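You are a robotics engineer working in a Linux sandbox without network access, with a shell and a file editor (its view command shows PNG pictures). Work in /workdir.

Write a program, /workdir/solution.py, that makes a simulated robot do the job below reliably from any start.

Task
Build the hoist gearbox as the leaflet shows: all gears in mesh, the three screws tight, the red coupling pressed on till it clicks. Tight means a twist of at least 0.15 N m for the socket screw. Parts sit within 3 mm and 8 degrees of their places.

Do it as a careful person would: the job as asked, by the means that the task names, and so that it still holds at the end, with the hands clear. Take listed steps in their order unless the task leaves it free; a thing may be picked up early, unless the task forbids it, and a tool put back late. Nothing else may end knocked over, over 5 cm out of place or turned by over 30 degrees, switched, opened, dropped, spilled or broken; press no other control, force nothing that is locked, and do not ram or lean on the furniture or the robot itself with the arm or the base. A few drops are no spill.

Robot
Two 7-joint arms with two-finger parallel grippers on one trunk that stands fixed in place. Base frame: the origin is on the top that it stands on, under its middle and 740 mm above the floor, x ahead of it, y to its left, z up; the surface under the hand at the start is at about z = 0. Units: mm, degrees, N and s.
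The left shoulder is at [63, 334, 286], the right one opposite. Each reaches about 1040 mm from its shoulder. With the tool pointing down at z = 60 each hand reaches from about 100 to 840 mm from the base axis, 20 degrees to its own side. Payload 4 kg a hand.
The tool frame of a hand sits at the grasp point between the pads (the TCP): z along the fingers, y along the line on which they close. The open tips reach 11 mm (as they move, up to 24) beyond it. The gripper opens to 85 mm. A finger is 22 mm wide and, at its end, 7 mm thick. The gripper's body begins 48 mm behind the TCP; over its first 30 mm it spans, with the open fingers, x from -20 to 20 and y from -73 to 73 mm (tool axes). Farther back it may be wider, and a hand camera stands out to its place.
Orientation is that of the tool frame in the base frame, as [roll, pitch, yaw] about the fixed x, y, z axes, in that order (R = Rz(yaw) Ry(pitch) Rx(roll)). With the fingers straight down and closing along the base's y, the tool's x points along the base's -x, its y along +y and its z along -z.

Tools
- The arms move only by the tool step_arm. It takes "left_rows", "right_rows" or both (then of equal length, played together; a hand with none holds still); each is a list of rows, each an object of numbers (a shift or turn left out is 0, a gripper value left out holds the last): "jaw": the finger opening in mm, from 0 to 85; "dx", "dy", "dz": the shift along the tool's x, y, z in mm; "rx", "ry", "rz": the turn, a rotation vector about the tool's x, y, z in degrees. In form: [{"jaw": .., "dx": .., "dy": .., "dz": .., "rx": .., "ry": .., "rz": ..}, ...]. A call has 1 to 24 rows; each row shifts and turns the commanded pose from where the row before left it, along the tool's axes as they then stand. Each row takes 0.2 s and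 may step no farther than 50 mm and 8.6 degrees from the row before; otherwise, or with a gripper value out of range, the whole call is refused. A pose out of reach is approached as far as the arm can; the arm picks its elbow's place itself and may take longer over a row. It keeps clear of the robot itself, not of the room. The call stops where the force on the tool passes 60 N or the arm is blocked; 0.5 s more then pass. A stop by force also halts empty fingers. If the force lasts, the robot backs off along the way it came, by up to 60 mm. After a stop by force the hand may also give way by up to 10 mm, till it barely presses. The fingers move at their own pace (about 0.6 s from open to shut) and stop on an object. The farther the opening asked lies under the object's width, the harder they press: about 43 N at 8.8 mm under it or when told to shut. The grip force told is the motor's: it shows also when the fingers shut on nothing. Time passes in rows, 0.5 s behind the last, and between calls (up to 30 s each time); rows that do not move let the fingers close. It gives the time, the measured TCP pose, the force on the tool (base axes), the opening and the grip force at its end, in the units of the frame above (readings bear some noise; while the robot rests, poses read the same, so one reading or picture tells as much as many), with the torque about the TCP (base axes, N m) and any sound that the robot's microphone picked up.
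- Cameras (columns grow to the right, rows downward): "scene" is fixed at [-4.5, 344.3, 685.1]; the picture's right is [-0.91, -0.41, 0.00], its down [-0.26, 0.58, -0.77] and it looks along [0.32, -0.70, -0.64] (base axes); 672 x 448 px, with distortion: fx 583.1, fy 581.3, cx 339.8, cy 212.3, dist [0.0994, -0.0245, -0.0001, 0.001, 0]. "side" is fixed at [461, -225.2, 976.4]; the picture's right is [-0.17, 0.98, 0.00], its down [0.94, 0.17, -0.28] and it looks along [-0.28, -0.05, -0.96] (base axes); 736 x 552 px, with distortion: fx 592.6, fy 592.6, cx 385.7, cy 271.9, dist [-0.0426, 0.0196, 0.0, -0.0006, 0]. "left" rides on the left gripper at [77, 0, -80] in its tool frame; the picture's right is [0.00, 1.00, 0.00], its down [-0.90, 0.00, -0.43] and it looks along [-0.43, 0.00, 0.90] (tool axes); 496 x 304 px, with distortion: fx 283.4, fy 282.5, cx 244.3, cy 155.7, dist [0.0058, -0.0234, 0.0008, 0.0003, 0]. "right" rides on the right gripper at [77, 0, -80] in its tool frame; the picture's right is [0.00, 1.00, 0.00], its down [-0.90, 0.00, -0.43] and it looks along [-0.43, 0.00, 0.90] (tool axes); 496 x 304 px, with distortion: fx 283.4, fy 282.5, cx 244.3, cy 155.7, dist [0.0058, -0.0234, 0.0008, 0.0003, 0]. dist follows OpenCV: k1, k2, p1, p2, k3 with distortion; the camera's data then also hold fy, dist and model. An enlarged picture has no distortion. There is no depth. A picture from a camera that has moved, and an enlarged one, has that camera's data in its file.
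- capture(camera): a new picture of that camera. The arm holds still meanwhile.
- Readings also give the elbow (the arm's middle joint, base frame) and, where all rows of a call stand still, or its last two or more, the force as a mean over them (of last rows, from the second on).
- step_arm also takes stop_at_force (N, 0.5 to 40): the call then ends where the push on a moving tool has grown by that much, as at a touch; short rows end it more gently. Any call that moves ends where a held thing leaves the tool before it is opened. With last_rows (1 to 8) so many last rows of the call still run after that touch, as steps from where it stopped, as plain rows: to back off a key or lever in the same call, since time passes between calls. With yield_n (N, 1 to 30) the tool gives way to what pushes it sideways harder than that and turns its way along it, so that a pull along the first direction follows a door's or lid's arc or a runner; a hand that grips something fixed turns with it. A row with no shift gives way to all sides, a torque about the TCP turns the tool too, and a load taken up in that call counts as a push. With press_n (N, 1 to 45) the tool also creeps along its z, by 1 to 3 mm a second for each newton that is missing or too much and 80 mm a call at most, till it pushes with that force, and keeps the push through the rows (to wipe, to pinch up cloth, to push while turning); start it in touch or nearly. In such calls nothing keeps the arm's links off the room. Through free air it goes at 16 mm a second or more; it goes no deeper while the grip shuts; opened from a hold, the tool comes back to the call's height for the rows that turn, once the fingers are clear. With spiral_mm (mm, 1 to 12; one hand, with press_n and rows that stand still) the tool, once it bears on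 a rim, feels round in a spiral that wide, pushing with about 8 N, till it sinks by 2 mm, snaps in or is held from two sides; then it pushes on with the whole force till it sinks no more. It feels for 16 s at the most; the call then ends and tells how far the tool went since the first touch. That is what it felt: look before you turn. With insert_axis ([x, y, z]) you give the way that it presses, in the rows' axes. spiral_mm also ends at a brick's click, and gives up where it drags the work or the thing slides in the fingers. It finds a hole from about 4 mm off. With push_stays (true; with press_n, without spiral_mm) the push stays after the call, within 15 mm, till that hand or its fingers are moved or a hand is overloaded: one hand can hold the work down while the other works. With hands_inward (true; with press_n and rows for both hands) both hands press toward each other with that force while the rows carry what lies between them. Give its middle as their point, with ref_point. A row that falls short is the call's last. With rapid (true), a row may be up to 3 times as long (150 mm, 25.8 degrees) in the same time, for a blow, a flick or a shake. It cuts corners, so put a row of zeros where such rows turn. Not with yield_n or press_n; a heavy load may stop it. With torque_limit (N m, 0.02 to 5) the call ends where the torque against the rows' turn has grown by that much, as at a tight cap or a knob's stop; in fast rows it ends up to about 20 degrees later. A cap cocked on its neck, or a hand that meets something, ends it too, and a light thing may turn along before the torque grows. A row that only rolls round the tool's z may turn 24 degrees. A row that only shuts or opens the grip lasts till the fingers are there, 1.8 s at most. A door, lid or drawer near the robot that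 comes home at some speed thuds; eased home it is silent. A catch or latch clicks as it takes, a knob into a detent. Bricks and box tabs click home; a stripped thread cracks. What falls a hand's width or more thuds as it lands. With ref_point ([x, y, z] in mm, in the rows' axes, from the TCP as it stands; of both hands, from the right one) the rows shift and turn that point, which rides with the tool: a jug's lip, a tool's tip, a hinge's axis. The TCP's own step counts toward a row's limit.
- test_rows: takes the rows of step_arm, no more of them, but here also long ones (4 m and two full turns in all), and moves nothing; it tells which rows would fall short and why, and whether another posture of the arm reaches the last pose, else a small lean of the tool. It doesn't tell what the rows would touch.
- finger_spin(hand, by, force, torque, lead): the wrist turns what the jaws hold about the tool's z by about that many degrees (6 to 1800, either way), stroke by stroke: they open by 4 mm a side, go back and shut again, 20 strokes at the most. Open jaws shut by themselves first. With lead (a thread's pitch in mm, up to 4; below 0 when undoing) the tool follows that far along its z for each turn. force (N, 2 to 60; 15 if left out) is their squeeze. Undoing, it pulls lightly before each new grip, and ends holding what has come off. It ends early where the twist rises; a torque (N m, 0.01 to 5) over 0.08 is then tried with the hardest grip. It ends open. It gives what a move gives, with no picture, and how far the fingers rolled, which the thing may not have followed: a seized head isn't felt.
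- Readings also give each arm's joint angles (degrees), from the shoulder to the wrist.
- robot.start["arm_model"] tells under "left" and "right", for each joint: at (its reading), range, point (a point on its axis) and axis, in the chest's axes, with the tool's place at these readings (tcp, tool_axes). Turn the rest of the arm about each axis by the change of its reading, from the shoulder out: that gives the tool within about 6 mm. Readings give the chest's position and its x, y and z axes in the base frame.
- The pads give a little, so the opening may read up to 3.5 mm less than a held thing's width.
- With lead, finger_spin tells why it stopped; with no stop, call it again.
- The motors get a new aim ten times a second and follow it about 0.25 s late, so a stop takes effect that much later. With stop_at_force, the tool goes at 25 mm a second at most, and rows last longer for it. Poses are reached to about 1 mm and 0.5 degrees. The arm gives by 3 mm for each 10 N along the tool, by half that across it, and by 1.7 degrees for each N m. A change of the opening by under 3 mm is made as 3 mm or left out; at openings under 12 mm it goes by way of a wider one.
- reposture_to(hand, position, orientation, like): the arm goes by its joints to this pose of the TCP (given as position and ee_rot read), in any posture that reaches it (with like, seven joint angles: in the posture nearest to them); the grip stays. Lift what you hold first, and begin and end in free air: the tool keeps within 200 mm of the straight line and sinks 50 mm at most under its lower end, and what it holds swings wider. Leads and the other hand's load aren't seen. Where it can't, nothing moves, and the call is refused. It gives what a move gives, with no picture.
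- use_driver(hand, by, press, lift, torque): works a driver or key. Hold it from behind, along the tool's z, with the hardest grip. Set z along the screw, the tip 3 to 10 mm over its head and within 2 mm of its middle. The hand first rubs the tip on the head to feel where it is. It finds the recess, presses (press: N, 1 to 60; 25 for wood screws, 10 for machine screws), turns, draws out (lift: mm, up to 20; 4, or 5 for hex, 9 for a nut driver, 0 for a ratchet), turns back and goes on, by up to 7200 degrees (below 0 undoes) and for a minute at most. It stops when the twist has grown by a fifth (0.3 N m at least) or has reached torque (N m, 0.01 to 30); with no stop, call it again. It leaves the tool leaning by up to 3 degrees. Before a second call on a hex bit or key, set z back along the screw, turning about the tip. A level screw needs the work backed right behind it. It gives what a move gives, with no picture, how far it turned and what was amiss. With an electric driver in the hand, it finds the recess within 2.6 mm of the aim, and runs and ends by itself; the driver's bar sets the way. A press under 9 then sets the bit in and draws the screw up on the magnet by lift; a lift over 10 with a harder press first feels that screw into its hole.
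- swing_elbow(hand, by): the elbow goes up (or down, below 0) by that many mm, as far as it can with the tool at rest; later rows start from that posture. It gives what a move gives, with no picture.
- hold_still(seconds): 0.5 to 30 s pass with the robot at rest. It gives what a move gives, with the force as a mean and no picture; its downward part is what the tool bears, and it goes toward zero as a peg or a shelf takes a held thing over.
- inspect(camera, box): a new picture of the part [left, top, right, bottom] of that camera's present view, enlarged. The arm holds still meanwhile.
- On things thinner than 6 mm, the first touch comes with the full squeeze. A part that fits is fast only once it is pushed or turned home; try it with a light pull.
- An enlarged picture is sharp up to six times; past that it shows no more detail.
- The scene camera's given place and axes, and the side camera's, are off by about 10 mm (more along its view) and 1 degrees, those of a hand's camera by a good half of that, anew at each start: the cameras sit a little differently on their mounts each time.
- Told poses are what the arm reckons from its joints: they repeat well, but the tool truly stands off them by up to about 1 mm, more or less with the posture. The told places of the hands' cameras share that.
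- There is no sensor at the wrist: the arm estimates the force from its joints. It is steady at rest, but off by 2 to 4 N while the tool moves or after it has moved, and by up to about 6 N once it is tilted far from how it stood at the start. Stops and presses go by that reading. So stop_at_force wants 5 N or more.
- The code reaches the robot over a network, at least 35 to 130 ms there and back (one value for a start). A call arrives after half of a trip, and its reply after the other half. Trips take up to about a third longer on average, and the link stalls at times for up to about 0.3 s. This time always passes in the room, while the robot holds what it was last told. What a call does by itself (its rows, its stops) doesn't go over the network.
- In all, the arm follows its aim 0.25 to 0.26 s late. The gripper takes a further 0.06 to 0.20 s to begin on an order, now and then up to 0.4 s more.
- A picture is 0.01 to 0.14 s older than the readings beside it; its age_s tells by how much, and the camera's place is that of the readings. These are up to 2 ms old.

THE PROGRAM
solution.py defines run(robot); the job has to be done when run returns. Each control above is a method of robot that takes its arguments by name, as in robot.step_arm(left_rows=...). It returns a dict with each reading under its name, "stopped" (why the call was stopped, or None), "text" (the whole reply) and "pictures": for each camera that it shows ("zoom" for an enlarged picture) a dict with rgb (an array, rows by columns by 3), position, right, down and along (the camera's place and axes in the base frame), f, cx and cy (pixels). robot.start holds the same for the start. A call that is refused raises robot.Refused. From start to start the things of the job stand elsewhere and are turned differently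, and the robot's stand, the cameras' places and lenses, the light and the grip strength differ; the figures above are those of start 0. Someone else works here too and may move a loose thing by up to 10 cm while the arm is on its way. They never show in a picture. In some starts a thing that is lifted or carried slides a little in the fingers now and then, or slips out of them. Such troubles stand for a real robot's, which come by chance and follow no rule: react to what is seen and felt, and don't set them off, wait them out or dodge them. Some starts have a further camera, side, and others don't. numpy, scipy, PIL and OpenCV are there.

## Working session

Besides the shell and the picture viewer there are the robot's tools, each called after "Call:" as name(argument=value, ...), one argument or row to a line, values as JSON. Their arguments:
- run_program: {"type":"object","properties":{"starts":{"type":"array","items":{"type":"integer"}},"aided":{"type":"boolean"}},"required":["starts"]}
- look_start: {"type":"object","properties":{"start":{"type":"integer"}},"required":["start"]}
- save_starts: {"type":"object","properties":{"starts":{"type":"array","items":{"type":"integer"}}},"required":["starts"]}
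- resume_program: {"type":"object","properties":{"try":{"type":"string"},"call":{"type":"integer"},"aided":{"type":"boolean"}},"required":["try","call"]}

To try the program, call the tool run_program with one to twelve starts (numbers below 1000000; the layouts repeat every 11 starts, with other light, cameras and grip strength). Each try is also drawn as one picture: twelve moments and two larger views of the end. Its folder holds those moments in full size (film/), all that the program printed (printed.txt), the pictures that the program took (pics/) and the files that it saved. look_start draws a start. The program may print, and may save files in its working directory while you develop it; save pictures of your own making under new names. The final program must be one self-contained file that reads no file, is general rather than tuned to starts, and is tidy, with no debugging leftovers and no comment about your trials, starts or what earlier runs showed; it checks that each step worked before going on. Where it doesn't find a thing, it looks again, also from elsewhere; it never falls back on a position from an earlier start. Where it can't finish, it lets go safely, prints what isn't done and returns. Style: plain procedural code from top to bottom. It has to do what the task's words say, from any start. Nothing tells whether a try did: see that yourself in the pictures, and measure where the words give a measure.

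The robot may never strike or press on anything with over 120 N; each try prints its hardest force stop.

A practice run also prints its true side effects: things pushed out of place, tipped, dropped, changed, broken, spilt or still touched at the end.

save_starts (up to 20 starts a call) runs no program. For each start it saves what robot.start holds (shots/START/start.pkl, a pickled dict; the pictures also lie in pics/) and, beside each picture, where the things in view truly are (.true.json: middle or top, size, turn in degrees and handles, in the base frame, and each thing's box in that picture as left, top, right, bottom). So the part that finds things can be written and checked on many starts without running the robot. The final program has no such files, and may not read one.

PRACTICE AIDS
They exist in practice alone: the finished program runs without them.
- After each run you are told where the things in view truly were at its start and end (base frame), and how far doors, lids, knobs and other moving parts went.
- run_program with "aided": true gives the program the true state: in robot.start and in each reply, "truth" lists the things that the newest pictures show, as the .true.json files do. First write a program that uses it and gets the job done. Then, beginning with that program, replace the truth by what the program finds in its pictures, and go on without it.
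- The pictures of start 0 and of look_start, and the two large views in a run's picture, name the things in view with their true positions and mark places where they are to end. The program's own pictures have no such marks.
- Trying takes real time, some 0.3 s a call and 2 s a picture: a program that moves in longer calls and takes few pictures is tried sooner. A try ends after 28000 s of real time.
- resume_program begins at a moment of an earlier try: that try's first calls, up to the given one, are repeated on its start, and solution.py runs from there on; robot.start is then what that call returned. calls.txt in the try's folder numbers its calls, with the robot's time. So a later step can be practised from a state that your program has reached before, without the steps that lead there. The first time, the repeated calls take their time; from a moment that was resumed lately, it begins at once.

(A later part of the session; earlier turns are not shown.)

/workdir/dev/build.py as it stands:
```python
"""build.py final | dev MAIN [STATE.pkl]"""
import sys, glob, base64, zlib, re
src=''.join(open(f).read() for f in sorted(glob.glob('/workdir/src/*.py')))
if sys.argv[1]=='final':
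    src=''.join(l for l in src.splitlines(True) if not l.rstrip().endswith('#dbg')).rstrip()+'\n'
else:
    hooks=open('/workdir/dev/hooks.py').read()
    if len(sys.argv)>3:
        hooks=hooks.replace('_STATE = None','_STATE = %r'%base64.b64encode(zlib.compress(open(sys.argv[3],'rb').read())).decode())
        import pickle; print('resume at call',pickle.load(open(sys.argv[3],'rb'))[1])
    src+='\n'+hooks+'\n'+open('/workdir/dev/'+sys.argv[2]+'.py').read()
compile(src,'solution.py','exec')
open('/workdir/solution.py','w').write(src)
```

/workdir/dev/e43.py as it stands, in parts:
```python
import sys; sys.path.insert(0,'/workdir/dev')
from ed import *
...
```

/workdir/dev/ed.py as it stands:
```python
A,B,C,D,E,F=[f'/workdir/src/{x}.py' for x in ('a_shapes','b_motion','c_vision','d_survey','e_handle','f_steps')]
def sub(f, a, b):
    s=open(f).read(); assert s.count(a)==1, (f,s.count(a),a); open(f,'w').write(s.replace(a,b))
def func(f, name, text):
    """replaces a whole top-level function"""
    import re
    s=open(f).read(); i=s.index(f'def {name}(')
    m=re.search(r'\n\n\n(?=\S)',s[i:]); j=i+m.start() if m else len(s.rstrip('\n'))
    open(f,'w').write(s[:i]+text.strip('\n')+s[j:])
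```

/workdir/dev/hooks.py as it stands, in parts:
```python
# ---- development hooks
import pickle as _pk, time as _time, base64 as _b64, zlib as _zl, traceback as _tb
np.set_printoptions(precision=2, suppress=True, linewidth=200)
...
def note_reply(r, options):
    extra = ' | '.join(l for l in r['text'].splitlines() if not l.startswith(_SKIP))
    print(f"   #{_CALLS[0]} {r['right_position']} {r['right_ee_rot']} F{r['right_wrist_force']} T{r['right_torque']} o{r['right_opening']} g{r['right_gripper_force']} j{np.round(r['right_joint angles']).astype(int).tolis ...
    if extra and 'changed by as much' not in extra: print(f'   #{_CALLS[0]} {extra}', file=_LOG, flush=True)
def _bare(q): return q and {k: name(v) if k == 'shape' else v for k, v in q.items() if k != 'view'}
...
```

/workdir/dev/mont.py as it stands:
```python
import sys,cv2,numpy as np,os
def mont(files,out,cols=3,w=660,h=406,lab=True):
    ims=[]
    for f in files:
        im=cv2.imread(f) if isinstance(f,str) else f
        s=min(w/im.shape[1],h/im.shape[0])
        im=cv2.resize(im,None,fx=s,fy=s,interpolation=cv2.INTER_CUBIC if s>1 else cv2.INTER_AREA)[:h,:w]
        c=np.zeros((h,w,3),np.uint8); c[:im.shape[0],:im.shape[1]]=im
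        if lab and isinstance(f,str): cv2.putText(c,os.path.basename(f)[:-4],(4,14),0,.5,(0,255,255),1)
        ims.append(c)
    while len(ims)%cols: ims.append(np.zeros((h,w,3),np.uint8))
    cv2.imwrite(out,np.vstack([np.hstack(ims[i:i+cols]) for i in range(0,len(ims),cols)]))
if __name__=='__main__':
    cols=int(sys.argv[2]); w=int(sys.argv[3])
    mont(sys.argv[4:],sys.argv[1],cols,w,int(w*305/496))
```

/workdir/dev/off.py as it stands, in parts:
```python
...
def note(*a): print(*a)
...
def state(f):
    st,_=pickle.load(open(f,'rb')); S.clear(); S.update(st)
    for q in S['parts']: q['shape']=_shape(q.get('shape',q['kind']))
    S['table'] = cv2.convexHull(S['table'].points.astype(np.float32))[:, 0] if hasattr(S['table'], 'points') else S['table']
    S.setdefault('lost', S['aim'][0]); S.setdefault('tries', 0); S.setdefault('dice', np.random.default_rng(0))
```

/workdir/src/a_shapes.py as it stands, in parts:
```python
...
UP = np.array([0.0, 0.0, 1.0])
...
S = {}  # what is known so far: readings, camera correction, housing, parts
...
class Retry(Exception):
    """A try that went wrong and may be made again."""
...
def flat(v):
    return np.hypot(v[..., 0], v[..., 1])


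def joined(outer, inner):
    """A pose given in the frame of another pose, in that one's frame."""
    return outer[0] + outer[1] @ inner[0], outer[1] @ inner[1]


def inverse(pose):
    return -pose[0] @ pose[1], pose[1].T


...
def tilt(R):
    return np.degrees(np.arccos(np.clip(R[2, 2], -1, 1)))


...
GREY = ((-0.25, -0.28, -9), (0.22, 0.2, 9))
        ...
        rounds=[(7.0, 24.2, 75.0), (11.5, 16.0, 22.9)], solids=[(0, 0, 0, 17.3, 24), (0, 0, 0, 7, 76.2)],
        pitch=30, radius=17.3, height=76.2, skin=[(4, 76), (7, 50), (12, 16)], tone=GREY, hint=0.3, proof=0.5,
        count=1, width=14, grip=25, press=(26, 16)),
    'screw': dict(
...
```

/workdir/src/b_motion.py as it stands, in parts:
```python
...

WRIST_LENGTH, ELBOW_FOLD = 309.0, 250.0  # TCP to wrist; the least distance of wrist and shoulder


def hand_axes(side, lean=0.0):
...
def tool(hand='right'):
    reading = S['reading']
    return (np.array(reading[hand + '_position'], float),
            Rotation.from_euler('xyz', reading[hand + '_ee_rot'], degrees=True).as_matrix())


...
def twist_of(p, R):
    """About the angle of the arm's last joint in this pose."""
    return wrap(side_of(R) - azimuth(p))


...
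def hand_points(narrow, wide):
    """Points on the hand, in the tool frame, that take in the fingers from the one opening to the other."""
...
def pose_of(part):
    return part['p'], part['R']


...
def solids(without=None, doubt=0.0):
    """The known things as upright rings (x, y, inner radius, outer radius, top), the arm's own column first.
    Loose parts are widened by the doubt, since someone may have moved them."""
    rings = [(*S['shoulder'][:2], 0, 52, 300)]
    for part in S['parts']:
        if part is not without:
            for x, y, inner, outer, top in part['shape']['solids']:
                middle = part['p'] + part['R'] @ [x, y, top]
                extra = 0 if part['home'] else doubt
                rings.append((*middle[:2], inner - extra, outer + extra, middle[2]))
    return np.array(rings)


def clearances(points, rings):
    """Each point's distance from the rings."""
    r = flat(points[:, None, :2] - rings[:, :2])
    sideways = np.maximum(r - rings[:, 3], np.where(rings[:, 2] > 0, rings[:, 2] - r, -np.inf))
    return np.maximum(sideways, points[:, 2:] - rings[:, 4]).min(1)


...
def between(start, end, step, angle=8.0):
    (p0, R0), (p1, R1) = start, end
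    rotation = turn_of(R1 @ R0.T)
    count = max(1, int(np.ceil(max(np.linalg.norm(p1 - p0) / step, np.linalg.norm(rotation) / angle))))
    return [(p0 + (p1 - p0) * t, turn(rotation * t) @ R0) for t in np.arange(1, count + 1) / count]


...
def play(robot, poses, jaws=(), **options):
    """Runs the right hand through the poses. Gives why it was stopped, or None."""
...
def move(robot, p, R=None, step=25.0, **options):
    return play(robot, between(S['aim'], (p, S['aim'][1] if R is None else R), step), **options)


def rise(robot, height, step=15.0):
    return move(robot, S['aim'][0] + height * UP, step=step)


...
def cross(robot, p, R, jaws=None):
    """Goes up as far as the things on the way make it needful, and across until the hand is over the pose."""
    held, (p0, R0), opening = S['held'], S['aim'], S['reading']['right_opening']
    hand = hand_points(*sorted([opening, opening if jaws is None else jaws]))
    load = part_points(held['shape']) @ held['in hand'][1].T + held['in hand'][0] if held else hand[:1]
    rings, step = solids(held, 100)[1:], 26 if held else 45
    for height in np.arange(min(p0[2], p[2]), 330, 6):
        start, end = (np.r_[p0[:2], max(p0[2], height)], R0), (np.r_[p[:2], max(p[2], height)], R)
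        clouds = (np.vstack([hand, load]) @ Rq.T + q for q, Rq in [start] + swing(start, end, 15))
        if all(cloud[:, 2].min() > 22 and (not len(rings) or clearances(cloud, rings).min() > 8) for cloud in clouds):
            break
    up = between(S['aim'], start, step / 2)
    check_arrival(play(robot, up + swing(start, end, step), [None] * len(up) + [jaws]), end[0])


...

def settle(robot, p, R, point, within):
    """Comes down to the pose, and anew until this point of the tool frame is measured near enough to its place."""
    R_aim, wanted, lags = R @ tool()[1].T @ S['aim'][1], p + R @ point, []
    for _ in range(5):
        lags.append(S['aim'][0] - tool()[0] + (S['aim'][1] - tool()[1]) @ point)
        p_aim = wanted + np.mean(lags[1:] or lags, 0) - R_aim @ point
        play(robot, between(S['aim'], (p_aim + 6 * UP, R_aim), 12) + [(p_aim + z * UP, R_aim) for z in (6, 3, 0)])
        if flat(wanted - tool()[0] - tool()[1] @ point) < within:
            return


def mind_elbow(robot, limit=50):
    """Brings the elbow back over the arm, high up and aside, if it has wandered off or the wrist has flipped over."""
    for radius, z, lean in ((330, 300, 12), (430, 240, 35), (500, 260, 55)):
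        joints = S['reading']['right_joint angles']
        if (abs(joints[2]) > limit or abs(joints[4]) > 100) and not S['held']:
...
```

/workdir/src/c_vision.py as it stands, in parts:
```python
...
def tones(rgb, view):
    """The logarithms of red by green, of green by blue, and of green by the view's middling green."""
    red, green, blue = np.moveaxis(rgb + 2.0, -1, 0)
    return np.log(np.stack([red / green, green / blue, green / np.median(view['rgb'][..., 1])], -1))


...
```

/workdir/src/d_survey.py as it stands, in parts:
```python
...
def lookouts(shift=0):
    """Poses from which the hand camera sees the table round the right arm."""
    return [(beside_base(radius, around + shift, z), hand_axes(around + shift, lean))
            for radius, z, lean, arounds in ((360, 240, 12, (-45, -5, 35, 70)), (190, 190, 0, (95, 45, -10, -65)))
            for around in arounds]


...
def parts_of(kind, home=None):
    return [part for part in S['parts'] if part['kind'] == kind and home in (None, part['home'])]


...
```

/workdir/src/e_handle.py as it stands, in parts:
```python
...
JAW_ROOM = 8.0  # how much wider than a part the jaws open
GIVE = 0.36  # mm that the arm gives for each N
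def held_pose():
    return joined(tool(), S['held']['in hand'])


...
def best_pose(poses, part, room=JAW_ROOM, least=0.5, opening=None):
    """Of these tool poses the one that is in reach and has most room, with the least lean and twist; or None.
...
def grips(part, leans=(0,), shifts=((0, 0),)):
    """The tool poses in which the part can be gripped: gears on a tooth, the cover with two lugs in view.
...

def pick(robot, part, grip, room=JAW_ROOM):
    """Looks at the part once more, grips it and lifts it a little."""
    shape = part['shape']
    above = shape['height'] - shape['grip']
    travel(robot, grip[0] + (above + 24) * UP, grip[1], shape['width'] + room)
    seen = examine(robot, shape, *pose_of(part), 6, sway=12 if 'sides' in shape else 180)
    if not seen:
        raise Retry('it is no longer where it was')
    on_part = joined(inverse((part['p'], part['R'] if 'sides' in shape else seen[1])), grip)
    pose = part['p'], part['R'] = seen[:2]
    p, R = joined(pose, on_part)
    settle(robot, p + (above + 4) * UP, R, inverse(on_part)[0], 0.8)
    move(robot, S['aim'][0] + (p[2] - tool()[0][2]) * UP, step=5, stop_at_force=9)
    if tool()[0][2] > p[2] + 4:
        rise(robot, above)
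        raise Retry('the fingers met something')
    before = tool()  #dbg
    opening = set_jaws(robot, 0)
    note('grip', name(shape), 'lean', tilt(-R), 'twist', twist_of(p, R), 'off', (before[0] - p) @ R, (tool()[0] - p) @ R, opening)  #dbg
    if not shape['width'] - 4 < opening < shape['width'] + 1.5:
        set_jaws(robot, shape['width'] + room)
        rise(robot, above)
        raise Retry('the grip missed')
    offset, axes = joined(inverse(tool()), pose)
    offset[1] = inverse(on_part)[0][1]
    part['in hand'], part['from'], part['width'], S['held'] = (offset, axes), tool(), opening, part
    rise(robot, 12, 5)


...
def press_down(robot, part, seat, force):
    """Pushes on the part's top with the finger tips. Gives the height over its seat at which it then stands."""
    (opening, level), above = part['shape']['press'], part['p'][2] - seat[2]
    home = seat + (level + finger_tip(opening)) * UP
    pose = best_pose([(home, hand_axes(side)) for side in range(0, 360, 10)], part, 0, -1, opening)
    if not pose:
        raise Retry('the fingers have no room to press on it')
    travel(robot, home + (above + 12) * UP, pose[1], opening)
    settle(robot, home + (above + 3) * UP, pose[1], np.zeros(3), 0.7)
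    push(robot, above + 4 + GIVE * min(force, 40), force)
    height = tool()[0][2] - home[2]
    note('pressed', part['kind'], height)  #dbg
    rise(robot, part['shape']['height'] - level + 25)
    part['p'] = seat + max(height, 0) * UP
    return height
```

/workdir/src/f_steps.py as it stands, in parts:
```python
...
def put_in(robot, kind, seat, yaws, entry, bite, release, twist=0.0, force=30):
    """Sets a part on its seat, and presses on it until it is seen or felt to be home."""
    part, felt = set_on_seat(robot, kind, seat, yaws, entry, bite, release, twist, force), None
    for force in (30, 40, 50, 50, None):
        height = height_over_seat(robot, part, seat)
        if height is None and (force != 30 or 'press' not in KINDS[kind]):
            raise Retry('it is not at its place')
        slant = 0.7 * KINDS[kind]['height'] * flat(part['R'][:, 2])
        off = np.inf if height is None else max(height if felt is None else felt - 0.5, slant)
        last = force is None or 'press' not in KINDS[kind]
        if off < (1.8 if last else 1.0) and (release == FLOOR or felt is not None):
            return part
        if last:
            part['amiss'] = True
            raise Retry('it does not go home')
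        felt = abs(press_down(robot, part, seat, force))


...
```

```bash
cd /workdir && cp -r src v/src_042 && cat > dev/e44.py <<'EOF'
import sys; sys.path.insert(0,'/workdir/dev')
from ed import *
sub(A,"tone=GREY, hint=0.3, proof=0.5,\n        count=1, width=14","tone=GREY, hint=0.22, proof=0.5,\n        count=1, width=14")
sub(C,"green / np.median(view['rgb'][..., 1])]","green / max(np.median(view['rgb'][..., 1]), 1)]")
sub(B,"""the least distance of wrist and shoulder
""","""the least distance of wrist and shoulder
TRUNK = [(0, 0, 0, 48, 107), (48, 0, 0, 36, 107), (-12, 0, 0, 20, 500)]  # its foot, bracket and pole, as rings
""")
sub(B,"""    rings = [(*S['shoulder'][:2], 0, 52, 300)]
""","""    rings = [(*S['shoulder'][:2], 0, 52, 300), *TRUNK]
""")
sub(B,"(not len(rings) or clearances(cloud, rings).min() > 8)","clearances(cloud, rings).min() > 8")
func(B,'settle','''
def settle(robot, p, R, point, within):
    """Comes down to the pose, and anew until this point of the tool frame is measured near enough to its place.
    Gives False if something is in the way."""
    R_aim, wanted, lags = R @ tool()[1].T @ S['aim'][1], p + R @ point, []
    for _ in range(5):
        lags.append(S['aim'][0] - tool()[0] + (S['aim'][1] - tool()[1]) @ point)
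        p_aim = wanted + np.mean(lags[1:] or lags, 0) - R_aim @ point
        poses = between(S['aim'], (p_aim + 6 * UP, R_aim), 12) + [(p_aim + z * UP, R_aim) for z in (6, 3, 0)]
        if play(robot, poses, stop_at_force=14):
            return False
        if flat(wanted - tool()[0] - tool()[1] @ point) < within:
            break
    return True
''')
sub(E,'''def pick(robot, part, grip, room=JAW_ROOM):''','''def is_hidden(part):
    """Whether another thing stands between the hand camera and the part."""
    sight = np.linspace(part['p'] + 2 * UP, tool()[0] + tool()[1] @ S['lens']['offset'], 60)
    return clearances(sight, solids(part)).min() < 0


def pick(robot, part, grip, room=JAW_ROOM):''')
sub(E,"""    if not seen:
        raise Retry('it is no longer where it was')
    on_part = joined(inverse((part['p'], part['R'] if 'sides' in shape else seen[1])), grip)
    pose = part['p'], part['R'] = seen[:2]
    p, R = joined(pose, on_part)
    settle(robot, p + (above + 4) * UP, R, inverse(on_part)[0], 0.8)
    move(robot, S['aim'][0] + (p[2] - tool()[0][2]) * UP, step=5, stop_at_force=9)
""","""    if not seen and not is_hidden(part):
        raise Retry('it is no longer where it was')
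    pose = seen[:2] if seen else pose_of(part)
    on_part = joined(inverse((part['p'], part['R'] if 'sides' in shape else pose[1])), grip)
    part['p'], part['R'] = pose
    p, R = joined(pose, on_part)
    if settle(robot, p + (above + 4) * UP, R, inverse(on_part)[0], 0.8):
        move(robot, S['aim'][0] + (p[2] - tool()[0][2]) * UP, step=5, stop_at_force=9)
""")
func(E,'push','''
def ease_off(robot):
    if tool()[0][2] - S['aim'][0][2] > 1.5:
        rise(robot, tool()[0][2] - S['aim'][0][2] - 0.5)


def push(robot, depth, force):
    """Goes down by the depth, or until the push has grown to the force."""
    move(robot, S['aim'][0] - depth * UP, step=2.5, stop_at_force=force)
    note('push', force, bool(S['reading']['stopped']), held_pose()[0] if S['held'] else tool()[0], S['reading']['right_wrist_force'])  #dbg
    ease_off(robot)


def bear_down(robot, force):
    """From a touch, keeps up about this push for some seconds, since a tight fit gives only slowly."""
    pose = S['aim'][0] - GIVE * force * UP, S['aim'][1]
    play(robot, between(S['aim'], pose, 2.5) + [pose] * 36)
    note('bear', force, tool()[0], S['reading']['right_wrist_force'])  #dbg
    ease_off(robot)
''')
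sub(E,"""    push(robot, above + 4 + GIVE * min(force, 40), force)
    height = tool()[0][2] - home[2]
""","""    push(robot, above + 4 + GIVE * force, force)
    if tool()[0][2] > home[2] + 1.4:
        bear_down(robot, force + 8)
    height = tool()[0][2] - home[2]
""")
sub(F,"for force in (30, 40, 50, 50, None):","for force in (30, 40, 40, 40, None):")
EOF
python3 dev/e44.py && grep -n "push(" src/*.py | cut -c1-140; cd dev && cat > z6.py <<'EOF'
from off import *
import off
# is there a grip for each part in each layout, with the trunk as an obstacle?
for f in sorted(glob.glob('/workdir/runs/042_start6*/state_survey.pkl'))+['/workdir/runs/042_start70/state_survey.pkl']:
    state(f); out=[]
    for kind in ('bush','ring','planet','sun'):
        for part in sorted(parts_of(kind), key=lambda part: -flat(part['p'] - S['shoulder'])):
            g=best_pose(grips(part),part) or best_pose(list(grips(part,(0, -10, 10, -20, 20, -28, 28, -36, 36, -44, 44))),part)
            if not g: out.append((kind,'NONE'))
            elif flat(part['p'])<200: out.append((kind,part['p'][:2].round(),round(tilt(-g[1])),round(twist_of(*g)),round(clearances(hand_points(42,50)@g[1].T+g[0],np.array(TRUNK)).min())))
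            S['parts']=[q for q in S['parts'] if q is not part]
    print(f[14:25],out)
for sh in (0,6,-18):
    print([round(clearances(hand_points(85,85)@R.T+p,np.array(TRUNK)).min()) for p,R in lookouts(sh)])
EOF
python3 z6.py
```

```text
src/e_handle.py:127:    push(robot, slide + 17, 8)
src/e_handle.py:136:def push(robot, depth, force):
src/e_handle.py:187:            push(robot, foot_height() + 1.5, 8)
src/e_handle.py:295:    push(robot, foot_height() - release + 0.6, 8)
src/e_handle.py:299:            push(robot, foot_height() - release + 0.6, 8)
src/e_handle.py:301:        push(robot, foot_height() - release + GIVE * force, force)
src/e_handle.py:332:    push(robot, above + 4 + GIVE * force, force)
042_start60 [('planet', array([  59., -104.]), 10, -64, 6)]
042_start61 [('planet', array([  76., -101.]), 10, -57, 10)]
042_start62 [('planet', array([ 110., -146.]), 20, -4, 38)]
042_start63 [('planet', array([ 105., -127.]), 10, -1, 27)]
042_start64 []
042_start65 []
042_start66 [('planet', array([ 136., -145.]), 10, -5, 67)]
042_start67 []
042_start68 [('planet', array([  77., -105.]), 10, -24, 6)]
042_start69 [('planet', array([ 106., -130.]), 10, 4, 19)]
042_start70 [('planet', array([  83., -121.]), 10, -12, 13)]
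[501, 387, 214, 94, 28, 133, 309, 411]
[487, 364, 184, 59, 26, 112, 291, 403]
[533, 443, 299, 147, 84, 192, 351, 421]
```

```bash
cd /workdir && sed -i "s/    if extra and 'changed by as much' not in extra: print/    if extra and 'changed by as much' not in extra and not re.fullmatch('stops so far[^|]*', extra): print/; s/^import pickle as _pk/import re, pickle as _pk/" dev/hooks.py && python3 dev/build.py dev t_all
```

```text
(no output)
```

Call:
run_program(
  starts=[60,62,71,72,73,74,75,76,77,78,79,80],
)

```text
start 60: the program ran to its end; ended at 1233 s after 598 calls; force stops 0; side effects: none; picture: runs/043_start60/film.png
truly, at the start (base frame, mm): bronze bush middle [217.0, -247.0, 8.0], turned -73.0 degrees; bronze bush middle [254.0, -261.0, 8.0], turned -115.0 degrees; bronze bush middle [192.0, -202.0, 8.0], turned -95.0 degrees; bronze bush middle [198.0, -395.0, 8.0], turned -95.0 degrees; planet gear middle [59.0, -104.0, 8.0], turned -76.0 degrees; planet gear middle [101.0, -235.0, 8.0], turned -91.0 degrees; planet gear middle [210.0, -333.0, 8.0], turned -65.0 degrees; sun gear shaft middle [91.0, -422.0, 38.0], turned -119.0 degrees; ring gear middle [403.0, -467.0, 9.0], turned -89.0 degrees; gearbox cover middle [384.0, -280.0, 27.0], turned -30.0 degrees; socket screw middle [395.0, -35.0, 22.0], turned -90.0 degrees; socket screw middle [395.0, -75.0, 22.0], turned -90.0 degrees; socket screw middle [395.0, -115.0, 22.0], turned -90.0 degrees; drive coupling middle [237.0, -497.0, 15.0], turned -65.0 degrees; hex key middle [455.0, -75.0, 13.0], turned -90.0 degrees; leaflet middle [584.0, -215.0, 133.0], turned -90.0 degrees
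truly, at the end (base frame, mm): bronze bush middle [238.0, -61.0, 24.0], turned -29.0 degrees; bronze bush middle [255.0, -90.0, 24.0], turned -94.0 degrees; bronze bush middle [289.0, -90.0, 24.0], turned -96.0 degrees; bronze bush middle [238.0, -119.0, 24.0], turned -17.0 degrees; planet gear middle [289.0, -90.0, 24.0], turned -63.0 degrees; planet gear middle [238.0, -119.0, 24.0], turned -112.0 degrees; planet gear middle [238.0, -60.0, 24.0], turned 8.0 degrees; sun gear shaft middle [255.0, -89.0, 54.0], turned -8.0 degrees; ring gear middle [256.0, -90.0, 25.0], turned -14.0 degrees; gearbox cover middle [243.0, -90.0, 43.0], turned -91.0 degrees; socket screw middle [296.0, -18.0, 28.0], turned -90.0 degrees; socket screw middle [172.0, -90.0, 28.0], turned 1.0 degrees; socket screw middle [297.0, -162.0, 28.0], turned 158.0 degrees; drive coupling middle [255.0, -89.0, 91.0], turned -1.0 degrees; leaflet middle [584.0, -215.0, 133.0], turned -90.0 degrees; hex key middle [455.0, -75.0, 13.0], turned -90.0 degrees
The gearbox is built.
1653 56

start 62: the program ran to its end; ended at 1324 s after 669 calls; force stops 0; side effects: none; picture: runs/043_start62/film.png
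truly, at the start (base frame, mm): bronze bush middle [175.0, -223.0, 8.0], turned -116.0 degrees; bronze bush middle [251.0, -205.0, 8.0], turned -97.0 degrees; bronze bush middle [247.0, -307.0, 8.0], turned -115.0 degrees; bronze bush middle [280.0, -409.0, 8.0], turned -111.0 degrees; planet gear middle [111.0, -146.0, 8.0], turned -67.0 degrees; planet gear middle [187.0, -302.0, 8.0], turned -44.0 degrees; planet gear middle [171.0, -409.0, 8.0], turned -54.0 degrees; sun gear shaft middle [81.0, -452.0, 38.0], turned -71.0 degrees; ring gear middle [402.0, -449.0, 9.0], turned -88.0 degrees; gearbox cover middle [384.0, -280.0, 27.0], turned -30.0 degrees; socket screw middle [395.0, -35.0, 22.0], turned -90.0 degrees; socket screw middle [395.0, -75.0, 22.0], turned -90.0 degrees; socket screw middle [395.0, -115.0, 22.0], turned -90.0 degrees; drive coupling middle [238.0, -455.0, 15.0], turned -119.0 degrees; hex key middle [455.0, -75.0, 13.0], turned -90.0 degrees; thrust washer middle [420.0, 145.0, 12.0], turned -90.0 degrees
truly, at the end (base frame, mm): bronze bush middle [238.0, -119.0, 24.0], turned -104.0 degrees; bronze bush middle [289.0, -90.0, 24.0], turned -87.0 degrees; bronze bush middle [238.0, -60.0, 24.0], turned -42.0 degrees; bronze bush middle [255.0, -90.0, 24.0], turned -52.0 degrees; planet gear middle [289.0, -89.0, 24.0], turned -88.0 degrees; planet gear middle [238.0, -119.0, 24.0], turned 7.0 degrees; planet gear middle [238.0, -60.0, 24.0], turned 56.0 degrees; ring gear middle [256.0, -89.0, 25.0], turned -14.0 degrees; gearbox cover middle [244.0, -90.0, 43.0], turned -90.0 degrees; socket screw middle [296.0, -18.0, 28.0], turned -88.0 degrees; socket screw middle [172.0, -90.0, 28.0], turned -17.0 degrees; socket screw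 middle [296.0, -162.0, 28.0], turned -164.0 degrees; drive coupling middle [255.0, -89.0, 90.0], turned 1.0 degrees; leaflet middle [584.0, -215.0, 133.0], turned -90.0 degrees; hex key middle [455.0, -75.0, 13.0], turned -90.0 degrees; brake disc middle [390.0, 530.0, 10.0], turned -70.0 degrees
The gearbox is built.
1649 94

start 71: the program ran to its end; ended at 1283 s after 631 calls; force stops 0; side effects: none; picture: runs/043_start71/film.png
truly, at the start (base frame, mm): bronze bush middle [217.0, -247.0, 8.0], turned -73.0 degrees; bronze bush middle [254.0, -261.0, 8.0], turned -115.0 degrees; bronze bush middle [192.0, -202.0, 8.0], turned -95.0 degrees; bronze bush middle [198.0, -395.0, 8.0], turned -95.0 degrees; planet gear middle [59.0, -104.0, 8.0], turned -76.0 degrees; planet gear middle [101.0, -235.0, 8.0], turned -91.0 degrees; planet gear middle [210.0, -333.0, 8.0], turned -65.0 degrees; sun gear shaft middle [91.0, -422.0, 38.0], turned -119.0 degrees; ring gear middle [403.0, -467.0, 9.0], turned -89.0 degrees; gearbox cover middle [384.0, -280.0, 27.0], turned -30.0 degrees; socket screw middle [395.0, -35.0, 22.0], turned -90.0 degrees; socket screw middle [395.0, -75.0, 22.0], turned -90.0 degrees; socket screw middle [395.0, -115.0, 22.0], turned -90.0 degrees; drive coupling middle [237.0, -497.0, 15.0], turned -65.0 degrees; hex key middle [455.0, -75.0, 13.0], turned -90.0 degrees; leaflet middle [584.0, -215.0, 133.0], turned -90.0 degrees
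truly, at the end (base frame, mm): bronze bush middle [289.0, -90.0, 24.0], turned -65.0 degrees; bronze bush middle [255.0, -90.0, 24.0], turned -102.0 degrees; bronze bush middle [238.0, -61.0, 24.0], turned -68.0 degrees; bronze bush middle [238.0, -119.0, 24.0], turned -18.0 degrees; planet gear middle [289.0, -90.0, 24.0], turned -62.0 degrees; planet gear middle [237.0, -119.0, 24.0], turned -109.0 degrees; planet gear middle [238.0, -61.0, 24.0], turned -13.0 degrees; sun gear shaft middle [255.0, -90.0, 54.0], turned -14.0 degrees; ring gear middle [255.0, -90.0, 25.0], turned -13.0 degrees; gearbox cover middle [243.0, -90.0, 43.0], turned -90.0 degrees; socket screw middle [297.0, -18.0, 28.0], turned -87.0 degrees; socket screw middle [172.0, -90.0, 28.0], turned 28.0 degrees; socket screw middle [296.0, -162.0, 28.0], turned 160.0 degrees; drive coupling middle [255.0, -90.0, 91.0], turned 0.0 degrees; leaflet middle [584.0, -215.0, 133.0], turned -90.0 degrees; hex key middle [455.0, -75.0, 13.0], turned -90.0 degrees
The gearbox is built.
1671 160

start 72: the program ran to its end; ended at 1374 s after 696 calls; force stops 0; side effects: none; picture: runs/043_start72/film.png
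truly, at the start (base frame, mm): bronze bush middle [220.0, -187.0, 8.0], turned -61.0 degrees; bronze bush middle [212.0, -313.0, 8.0], turned -87.0 degrees; bronze bush middle [217.0, -274.0, 8.0], turned -80.0 degrees; bronze bush middle [157.0, -269.0, 8.0], turned -55.0 degrees; planet gear middle [76.0, -102.0, 8.0], turned -121.0 degrees; planet gear middle [117.0, -191.0, 8.0], turned -41.0 degrees; planet gear middle [182.0, -363.0, 8.0], turned -98.0 degrees; sun gear shaft middle [193.0, -501.0, 38.0], turned -89.0 degrees; ring gear middle [361.0, -486.0, 9.0], turned -90.0 degrees; gearbox cover middle [384.0, -280.0, 27.0], turned -30.0 degrees; socket screw middle [395.0, -35.0, 22.0], turned -90.0 degrees; socket screw middle [395.0, -75.0, 22.0], turned -90.0 degrees; socket screw middle [395.0, -115.0, 22.0], turned -90.0 degrees; drive coupling middle [155.0, -424.0, 15.0], turned -107.0 degrees; leaflet middle [584.0, -215.0, 133.0], turned -90.0 degrees; soldering iron lead middle [831.0, -59.0, 174.0]
truly, at the end (base frame, mm): bronze bush middle [238.0, -61.0, 24.0], turned -87.0 degrees; bronze bush middle [289.0, -90.0, 24.0], turned -61.0 degrees; bronze bush middle [255.0, -90.0, 24.0], turned -26.0 degrees; bronze bush middle [238.0, -119.0, 24.0], turned -33.0 degrees; planet gear middle [289.0, -90.0, 24.0], turned -113.0 degrees; planet gear middle [239.0, -61.0, 24.0], turned -64.0 degrees; planet gear middle [238.0, -119.0, 24.0], turned -40.0 degrees; sun gear shaft middle [255.0, -89.0, 54.0], turned 20.0 degrees; ring gear middle [256.0, -90.0, 25.0], turned -6.0 degrees; gearbox cover middle [243.0, -89.0, 43.0], turned -90.0 degrees; socket screw middle [296.0, -18.0, 28.0], turned -113.0 degrees; socket screw middle [172.0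, -90.0, 28.0], turned 25.0 degrees; socket screw middle [297.0, -162.0, 28.0], turned 154.0 degrees; drive coupling middle [255.0, -89.0, 91.0], turned 1.0 degrees; leaflet middle [584.0, -215.0, 133.0], turned -90.0 degrees; hex key middle [455.0, -75.0, 13.0], turned -90.0 degrees
The gearbox is built.
1780 103

start 73: the program ran to its end; ended at 1243 s after 595 calls; force stops 0; side effects: none; picture: runs/043_start73/film.png
truly, at the start (base frame, mm): bronze bush middle [175.0, -223.0, 8.0], turned -116.0 degrees; bronze bush middle [251.0, -205.0, 8.0], turned -97.0 degrees; bronze bush middle [247.0, -307.0, 8.0], turned -115.0 degrees; bronze bush middle [280.0, -409.0, 8.0], turned -111.0 degrees; planet gear middle [111.0, -146.0, 8.0], turned -67.0 degrees; planet gear middle [187.0, -302.0, 8.0], turned -44.0 degrees; planet gear middle [171.0, -409.0, 8.0], turned -54.0 degrees; sun gear shaft middle [81.0, -452.0, 38.0], turned -71.0 degrees; ring gear middle [402.0, -449.0, 9.0], turned -88.0 degrees; gearbox cover middle [384.0, -280.0, 27.0], turned -30.0 degrees; socket screw middle [395.0, -35.0, 22.0], turned -90.0 degrees; socket screw middle [395.0, -75.0, 22.0], turned -90.0 degrees; socket screw middle [395.0, -115.0, 22.0], turned -90.0 degrees; drive coupling middle [238.0, -455.0, 15.0], turned -119.0 degrees; leaflet middle [584.0, -215.0, 133.0], turned -90.0 degrees; hex key middle [455.0, -75.0, 13.0], turned -90.0 degrees
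truly, at the end (base frame, mm): bronze bush middle [238.0, -119.0, 24.0], turned -106.0 degrees; bronze bush middle [289.0, -90.0, 24.0], turned -86.0 degrees; bronze bush middle [238.0, -61.0, 24.0], turned -43.0 degrees; bronze bush middle [255.0, -90.0, 24.0], turned -51.0 degrees; planet gear middle [289.0, -90.0, 26.0], turned -86.0 degrees; planet gear middle [239.0, -119.0, 24.0], turned -12.0 degrees; planet gear middle [238.0, -60.0, 24.0], turned 34.0 degrees; sun gear shaft middle [255.0, -90.0, 54.0], turned 47.0 degrees; ring gear middle [256.0, -90.0, 25.0], turned -14.0 degrees; gearbox cover middle [244.0, -90.0, 43.0], turned -90.0 degrees; socket screw middle [296.0, -18.0, 28.0], turned -90.0 degrees; socket screw middle [172.0, -90.0, 28.0], turned -1.0 degrees; socket screw middle [297.0, -162.0, 28.0], turned 158.0 degrees; drive coupling middle [255.0, -90.0, 91.0], turned 1.0 degrees; leaflet middle [584.0, -215.0, 133.0], turned -90.0 degrees; hex key middle [455.0, -75.0, 13.0], turned -90.0 degrees
The gearbox is built.
1589 56

start 74: the program ran to its end; ended at 1475 s after 730 calls; force stops 0; side effects: none; picture: runs/043_start74/film.png
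truly, at the start (base frame, mm): bronze bush middle [347.0, -148.0, 8.0], turned -74.0 degrees; bronze bush middle [261.0, -264.0, 8.0], turned -118.0 degrees; bronze bush middle [166.0, -335.0, 8.0], turned -62.0 degrees; bronze bush middle [230.0, -303.0, 8.0], turned -108.0 degrees; planet gear middle [106.0, -127.0, 8.0], turned -97.0 degrees; planet gear middle [70.0, -235.0, 8.0], turned -65.0 degrees; planet gear middle [165.0, -266.0, 8.0], turned -57.0 degrees; sun gear shaft middle [201.0, -507.0, 38.0], turned -101.0 degrees; ring gear middle [360.0, -459.0, 9.0], turned -89.0 degrees; gearbox cover middle [384.0, -280.0, 27.0], turned -30.0 degrees; socket screw middle [395.0, -35.0, 22.0], turned -90.0 degrees; socket screw middle [395.0, -75.0, 22.0], turned -90.0 degrees; socket screw middle [395.0, -115.0, 22.0], turned -90.0 degrees; drive coupling middle [208.0, -438.0, 15.0], turned -87.0 degrees; hex key middle [455.0, -75.0, 13.0], turned -90.0 degrees; thrust washer middle [420.0, 145.0, 12.0], turned -90.0 degrees
truly, at the end (base frame, mm): bronze bush middle [255.0, -90.0, 24.0], turned -65.0 degrees; bronze bush middle [289.0, -90.0, 24.0], turned -101.0 degrees; bronze bush middle [238.0, -120.0, 24.0], turned 164.0 degrees; bronze bush middle [238.0, -61.0, 24.0], turned 7.0 degrees; planet gear middle [289.0, -90.0, 24.0], turned -128.0 degrees; planet gear middle [238.0, -120.0, 24.0], turned -103.0 degrees; planet gear middle [238.0, -61.0, 24.0], turned -31.0 degrees; sun gear shaft middle [255.0, -90.0, 54.0], turned -21.0 degrees; ring gear middle [256.0, -91.0, 25.0], turned 7.0 degrees; gearbox cover middle [244.0, -91.0, 43.0], turned -90.0 degrees; socket screw middle [297.0, -18.0, 28.0], turned -94.0 degrees; socket screw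 middle [172.0, -90.0, 28.0], turned 9.0 degrees; socket screw middle [297.0, -162.0, 28.0], turned 143.0 degrees; drive coupling middle [255.0, -90.0, 91.0], turned 0.0 degrees; leaflet middle [588.0, -230.0, 133.0], turned -90.0 degrees; hex key middle [455.0, -75.0, 13.0], turned -90.0 degrees
The gearbox is built.
1847 112

start 75: the program ran to its end; ended at 1171 s after 565 calls; force stops 0; side effects: none; picture: runs/043_start75/film.png
truly, at the start (base frame, mm): bronze bush middle [260.0, -233.0, 8.0], turned -93.0 degrees; bronze bush middle [207.0, -280.0, 8.0], turned -85.0 degrees; bronze bush middle [259.0, -332.0, 8.0], turned -60.0 degrees; bronze bush middle [259.0, -412.0, 8.0], turned -93.0 degrees; planet gear middle [129.0, -220.0, 8.0], turned -85.0 degrees; planet gear middle [201.0, -204.0, 8.0], turned -84.0 degrees; planet gear middle [178.0, -330.0, 8.0], turned -76.0 degrees; sun gear shaft middle [92.0, -451.0, 38.0], turned -113.0 degrees; ring gear middle [363.0, -491.0, 9.0], turned -90.0 degrees; gearbox cover middle [384.0, -280.0, 27.0], turned -30.0 degrees; socket screw middle [395.0, -35.0, 22.0], turned -90.0 degrees; socket screw middle [395.0, -75.0, 22.0], turned -90.0 degrees; socket screw middle [395.0, -115.0, 22.0], turned -90.0 degrees; drive coupling middle [204.0, -419.0, 15.0], turned -58.0 degrees; leaflet middle [584.0, -215.0, 133.0], turned -90.0 degrees; hex key middle [455.0, -75.0, 13.0], turned -90.0 degrees
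truly, at the end (base frame, mm): bronze bush middle [255.0, -90.0, 24.0], turned -86.0 degrees; bronze bush middle [238.0, -119.0, 24.0], turned -57.0 degrees; bronze bush middle [238.0, -61.0, 24.0], turned 19.0 degrees; bronze bush middle [289.0, -90.0, 24.0], turned -30.0 degrees; planet gear middle [239.0, -60.0, 24.0], turned -87.0 degrees; planet gear middle [289.0, -90.0, 24.0], turned -87.0 degrees; planet gear middle [238.0, -120.0, 24.0], turned -39.0 degrees; gearbox cover middle [244.0, -90.0, 43.0], turned -90.0 degrees; socket screw middle [297.0, -18.0, 28.0], turned -85.0 degrees; socket screw middle [172.0, -90.0, 28.0], turned 31.0 degrees; socket screw middle [296.0, -162.0, 28.0], turned 168.0 degrees; drive coupling middle [256.0, -89.0, 91.0], turned -2.0 degrees; leaflet middle [584.0, -215.0, 133.0], turned -90.0 degrees; hex key middle [455.0, -75.0, 13.0], turned -90.0 degrees; brake disc middle [390.0, 530.0, 10.0], turned -70.0 degrees; wheel hub middle [400.0, 345.0, 34.0], turned -90.0 degrees
The gearbox is built.
1436 56

start 76: the program ran to its end; ended at 1841 s after 924 calls; force stops 0; side effects: none; picture: runs/043_start76/film.png
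truly, at the start (base frame, mm): bronze bush middle [262.0, -236.0, 8.0], turned -71.0 degrees; bronze bush middle [235.0, -284.0, 8.0], turned -80.0 degrees; bronze bush middle [260.0, -327.0, 8.0], turned -88.0 degrees; bronze bush middle [220.0, -380.0, 8.0], turned -100.0 degrees; planet gear middle [208.0, -218.0, 8.0], turned -73.0 degrees; planet gear middle [131.0, -242.0, 8.0], turned -57.0 degrees; planet gear middle [174.0, -323.0, 8.0], turned -59.0 degrees; sun gear shaft middle [109.0, -415.0, 38.0], turned -123.0 degrees; ring gear middle [360.0, -448.0, 9.0], turned -91.0 degrees; gearbox cover middle [384.0, -280.0, 27.0], turned -30.0 degrees; socket screw middle [395.0, -35.0, 22.0], turned -90.0 degrees; socket screw middle [395.0, -75.0, 22.0], turned -90.0 degrees; socket screw middle [395.0, -115.0, 22.0], turned -90.0 degrees; drive coupling middle [245.0, -471.0, 15.0], turned -54.0 degrees; hex key middle [455.0, -75.0, 13.0], turned -90.0 degrees; leaflet middle [584.0, -195.0, 133.0], turned -90.0 degrees
truly, at the end (base frame, mm): bronze bush middle [255.0, -90.0, 24.0], turned -8.0 degrees; bronze bush middle [238.0, -60.0, 24.0], turned 33.0 degrees; bronze bush middle [289.0, -90.0, 24.0], turned -81.0 degrees; bronze bush middle [238.0, -119.0, 24.0], turned -79.0 degrees; planet gear middle [208.0, -218.0, 8.0], turned -73.0 degrees; planet gear middle [131.0, -242.0, 8.0], turned -57.0 degrees; planet gear middle [174.0, -323.0, 8.0], turned -59.0 degrees; sun gear shaft middle [109.0, -415.0, 38.0], turned -123.0 degrees; ring gear middle [362.0, -311.0, 37.0], turned -60.0 degrees; gearbox cover middle [385.0, -278.0, 27.0], turned -29.0 degrees; socket screw middle [395.0, -35.0, 22.0], turned -90.0 degrees; socket screw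 middle [395.0, -75.0, 22.0], turned -90.0 degrees; socket screw middle [395.0, -115.0, 22.0], turned -90.0 degrees; drive coupling middle [245.0, -471.0, 15.0], turned -54.0 degrees; leaflet middle [584.0, -195.0, 133.0], turned -90.0 degrees; hex key middle [455.0, -75.0, 13.0], turned -90.0 degrees
Stopped: a ring was not found. Not fitted: ring, planet, sun, cover, screw, coupling
2127 575

start 77: the program ran to its end; ended at 1160 s after 558 calls; force stops 0; side effects: none; picture: runs/043_start77/film.png
truly, at the start (base frame, mm): bronze bush middle [171.0, -205.0, 8.0], turned -59.0 degrees; bronze bush middle [225.0, -207.0, 8.0], turned -126.0 degrees; bronze bush middle [214.0, -304.0, 8.0], turned -116.0 degrees; bronze bush middle [222.0, -260.0, 8.0], turned -102.0 degrees; planet gear middle [136.0, -145.0, 8.0], turned -75.0 degrees; planet gear middle [135.0, -263.0, 8.0], turned -94.0 degrees; planet gear middle [179.0, -367.0, 8.0], turned -65.0 degrees; sun gear shaft middle [210.0, -486.0, 38.0], turned -81.0 degrees; ring gear middle [371.0, -463.0, 9.0], turned -82.0 degrees; gearbox cover middle [384.0, -280.0, 27.0], turned -30.0 degrees; socket screw middle [395.0, -35.0, 22.0], turned -90.0 degrees; socket screw middle [395.0, -75.0, 22.0], turned -90.0 degrees; socket screw middle [395.0, -115.0, 22.0], turned -90.0 degrees; drive coupling middle [266.0, -501.0, 15.0], turned -87.0 degrees; leaflet middle [584.0, -215.0, 133.0], turned -90.0 degrees; hex key middle [455.0, -75.0, 13.0], turned -90.0 degrees
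truly, at the end (base frame, mm): bronze bush middle [289.0, -90.0, 24.0], turned -108.0 degrees; bronze bush middle [255.0, -90.0, 24.0], turned -86.0 degrees; bronze bush middle [238.0, -119.0, 24.0], turned -106.0 degrees; bronze bush middle [238.0, -61.0, 24.0], turned -67.0 degrees; planet gear middle [289.0, -90.0, 24.0], turned -100.0 degrees; planet gear middle [238.0, -119.0, 24.0], turned -77.0 degrees; planet gear middle [238.0, -61.0, 24.0], turned 20.0 degrees; sun gear shaft middle [255.0, -90.0, 54.0], turned 6.0 degrees; ring gear middle [255.0, -90.0, 25.0], turned -1.0 degrees; gearbox cover middle [243.0, -90.0, 43.0], turned -90.0 degrees; socket screw middle [296.0, -18.0, 28.0], turned -88.0 degrees; socket screw middle [172.0, -90.0, 28.0], turned 7.0 degrees; socket screw middle [297.0, -162.0, 28.0], turned 156.0 degrees; drive coupling middle [255.0, -90.0, 91.0], turned 1.0 degrees; leaflet middle [584.0, -215.0, 133.0], turned -90.0 degrees; hex key middle [455.0, -75.0, 13.0], turned -90.0 degrees
The gearbox is built.
1462 53

start 78: the program ran to its end; ended at 1180 s after 563 calls; force stops 0; side effects: none; picture: runs/043_start78/film.png
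truly, at the start (base frame, mm): bronze bush middle [334.0, -156.0, 8.0], turned -100.0 degrees; bronze bush middle [215.0, -190.0, 8.0], turned -82.0 degrees; bronze bush middle [132.0, -347.0, 8.0], turned -104.0 degrees; bronze bush middle [252.0, -342.0, 8.0], turned -84.0 degrees; planet gear middle [159.0, -160.0, 8.0], turned -67.0 degrees; planet gear middle [216.0, -269.0, 8.0], turned -93.0 degrees; planet gear middle [112.0, -250.0, 8.0], turned -92.0 degrees; sun gear shaft middle [188.0, -477.0, 38.0], turned -126.0 degrees; ring gear middle [383.0, -460.0, 9.0], turned -93.0 degrees; gearbox cover middle [384.0, -280.0, 27.0], turned -30.0 degrees; socket screw middle [395.0, -35.0, 22.0], turned -90.0 degrees; socket screw middle [395.0, -75.0, 22.0], turned -90.0 degrees; socket screw middle [395.0, -115.0, 22.0], turned -90.0 degrees; drive coupling middle [267.0, -500.0, 15.0], turned -84.0 degrees; hex key middle [455.0, -75.0, 13.0], turned -90.0 degrees; leaflet middle [584.0, -215.0, 133.0], turned -90.0 degrees
truly, at the end (base frame, mm): bronze bush middle [255.0, -90.0, 24.0], turned -109.0 degrees; bronze bush middle [238.0, -61.0, 24.0], turned -52.0 degrees; bronze bush middle [238.0, -119.0, 24.0], turned -55.0 degrees; bronze bush middle [289.0, -90.0, 24.0], turned -43.0 degrees; planet gear middle [289.0, -90.0, 24.0], turned -66.0 degrees; planet gear middle [238.0, -61.0, 24.0], turned -65.0 degrees; planet gear middle [238.0, -119.0, 24.0], turned -114.0 degrees; sun gear shaft middle [255.0, -89.0, 54.0], turned -38.0 degrees; ring gear middle [255.0, -90.0, 25.0], turned -15.0 degrees; gearbox cover middle [243.0, -89.0, 43.0], turned -90.0 degrees; socket screw middle [296.0, -18.0, 28.0], turned -90.0 degrees; socket screw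 middle [172.0, -90.0, 28.0], turned 29.0 degrees; socket screw middle [297.0, -162.0, 28.0], turned 161.0 degrees; drive coupling middle [256.0, -89.0, 91.0], turned 1.0 degrees; leaflet middle [584.0, -215.0, 133.0], turned -90.0 degrees; hex key middle [455.0, -75.0, 13.0], turned -90.0 degrees
The gearbox is built.
1534 70

start 79: the program ran to its end; ended at 1189 s after 573 calls; force stops 0; side effects: none; picture: runs/043_start79/film.png
truly, at the start (base frame, mm): bronze bush middle [252.0, -228.0, 8.0], turned -101.0 degrees; bronze bush middle [144.0, -215.0, 8.0], turned -67.0 degrees; bronze bush middle [233.0, -333.0, 8.0], turned -88.0 degrees; bronze bush middle [231.0, -376.0, 8.0], turned -120.0 degrees; planet gear middle [77.0, -105.0, 8.0], turned -89.0 degrees; planet gear middle [199.0, -222.0, 8.0], turned -66.0 degrees; planet gear middle [181.0, -320.0, 8.0], turned -72.0 degrees; sun gear shaft middle [125.0, -476.0, 38.0], turned -109.0 degrees; ring gear middle [377.0, -463.0, 9.0], turned -103.0 degrees; gearbox cover middle [384.0, -280.0, 27.0], turned -30.0 degrees; socket screw middle [395.0, -35.0, 22.0], turned -90.0 degrees; socket screw middle [395.0, -75.0, 22.0], turned -90.0 degrees; socket screw middle [395.0, -115.0, 22.0], turned -90.0 degrees; drive coupling middle [232.0, -488.0, 15.0], turned -81.0 degrees; leaflet middle [586.0, -206.0, 133.0], turned -89.0 degrees; hex key middle [455.0, -75.0, 13.0], turned -90.0 degrees
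truly, at the end (base frame, mm): bronze bush middle [255.0, -90.0, 24.0], turned -51.0 degrees; bronze bush middle [238.0, -119.0, 24.0], turned -48.0 degrees; bronze bush middle [289.0, -90.0, 24.0], turned -47.0 degrees; bronze bush middle [238.0, -61.0, 24.0], turned -32.0 degrees; planet gear middle [289.0, -89.0, 24.0], turned -85.0 degrees; planet gear middle [238.0, -60.0, 24.0], turned -37.0 degrees; planet gear middle [238.0, -119.0, 24.0], turned -37.0 degrees; sun gear shaft middle [256.0, -89.0, 54.0], turned -13.0 degrees; ring gear middle [256.0, -89.0, 25.0], turned -22.0 degrees; gearbox cover middle [244.0, -89.0, 43.0], turned -90.0 degrees; socket screw middle [297.0, -18.0, 28.0], turned -90.0 degrees; socket screw middle [172.0, -90.0, 28.0], turned 6.0 degrees; socket screw middle [297.0, -162.0, 28.0], turned 161.0 degrees; drive coupling middle [256.0, -89.0, 91.0], turned 0.0 degrees; leaflet middle [586.0, -206.0, 133.0], turned -89.0 degrees; hex key middle [455.0, -75.0, 13.0], turned -90.0 degrees
The gearbox is built.
1511 53

start 80: the program ran to its end; ended at 1185 s after 552 calls; force stops 0; side effects: none; picture: runs/043_start80/film.png
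truly, at the start (base frame, mm): bronze bush middle [174.0, -243.0, 8.0], turned -89.0 degrees; bronze bush middle [212.0, -237.0, 8.0], turned -118.0 degrees; bronze bush middle [209.0, -318.0, 8.0], turned -92.0 degrees; bronze bush middle [258.0, -355.0, 8.0], turned -75.0 degrees; planet gear middle [106.0, -130.0, 8.0], turned -117.0 degrees; planet gear middle [125.0, -206.0, 8.0], turned -84.0 degrees; planet gear middle [144.0, -302.0, 8.0], turned -91.0 degrees; sun gear shaft middle [69.0, -458.0, 38.0], turned -94.0 degrees; ring gear middle [401.0, -485.0, 9.0], turned -94.0 degrees; gearbox cover middle [384.0, -280.0, 27.0], turned -30.0 degrees; socket screw middle [395.0, -35.0, 22.0], turned -90.0 degrees; socket screw middle [395.0, -75.0, 22.0], turned -90.0 degrees; socket screw middle [395.0, -115.0, 22.0], turned -90.0 degrees; drive coupling middle [275.0, -441.0, 15.0], turned -73.0 degrees; leaflet middle [584.0, -215.0, 133.0], turned -90.0 degrees; hex key middle [455.0, -75.0, 13.0], turned -90.0 degrees
truly, at the end (base frame, mm): bronze bush middle [238.0, -119.0, 24.0], turned -79.0 degrees; bronze bush middle [288.0, -90.0, 24.0], turned -105.0 degrees; bronze bush middle [238.0, -61.0, 24.0], turned -12.0 degrees; bronze bush middle [255.0, -90.0, 24.0], turned -26.0 degrees; planet gear middle [288.0, -90.0, 24.0], turned -160.0 degrees; planet gear middle [238.0, -60.0, 24.0], turned -87.0 degrees; planet gear middle [238.0, -119.0, 24.0], turned -64.0 degrees; sun gear shaft middle [255.0, -90.0, 54.0], turned 19.0 degrees; ring gear middle [256.0, -90.0, 25.0], turned -14.0 degrees; gearbox cover middle [244.0, -90.0, 43.0], turned -90.0 degrees; socket screw middle [296.0, -18.0, 28.0], turned -110.0 degrees; socket screw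 middle [172.0, -90.0, 28.0], turned 7.0 degrees; socket screw middle [297.0, -162.0, 28.0], turned 162.0 degrees; drive coupling middle [255.0, -90.0, 91.0], turned 0.0 degrees; leaflet middle [584.0, -215.0, 133.0], turned -90.0 degrees; hex key middle [455.0, -75.0, 13.0], turned -90.0 degrees
The gearbox is built.
1483 53
```

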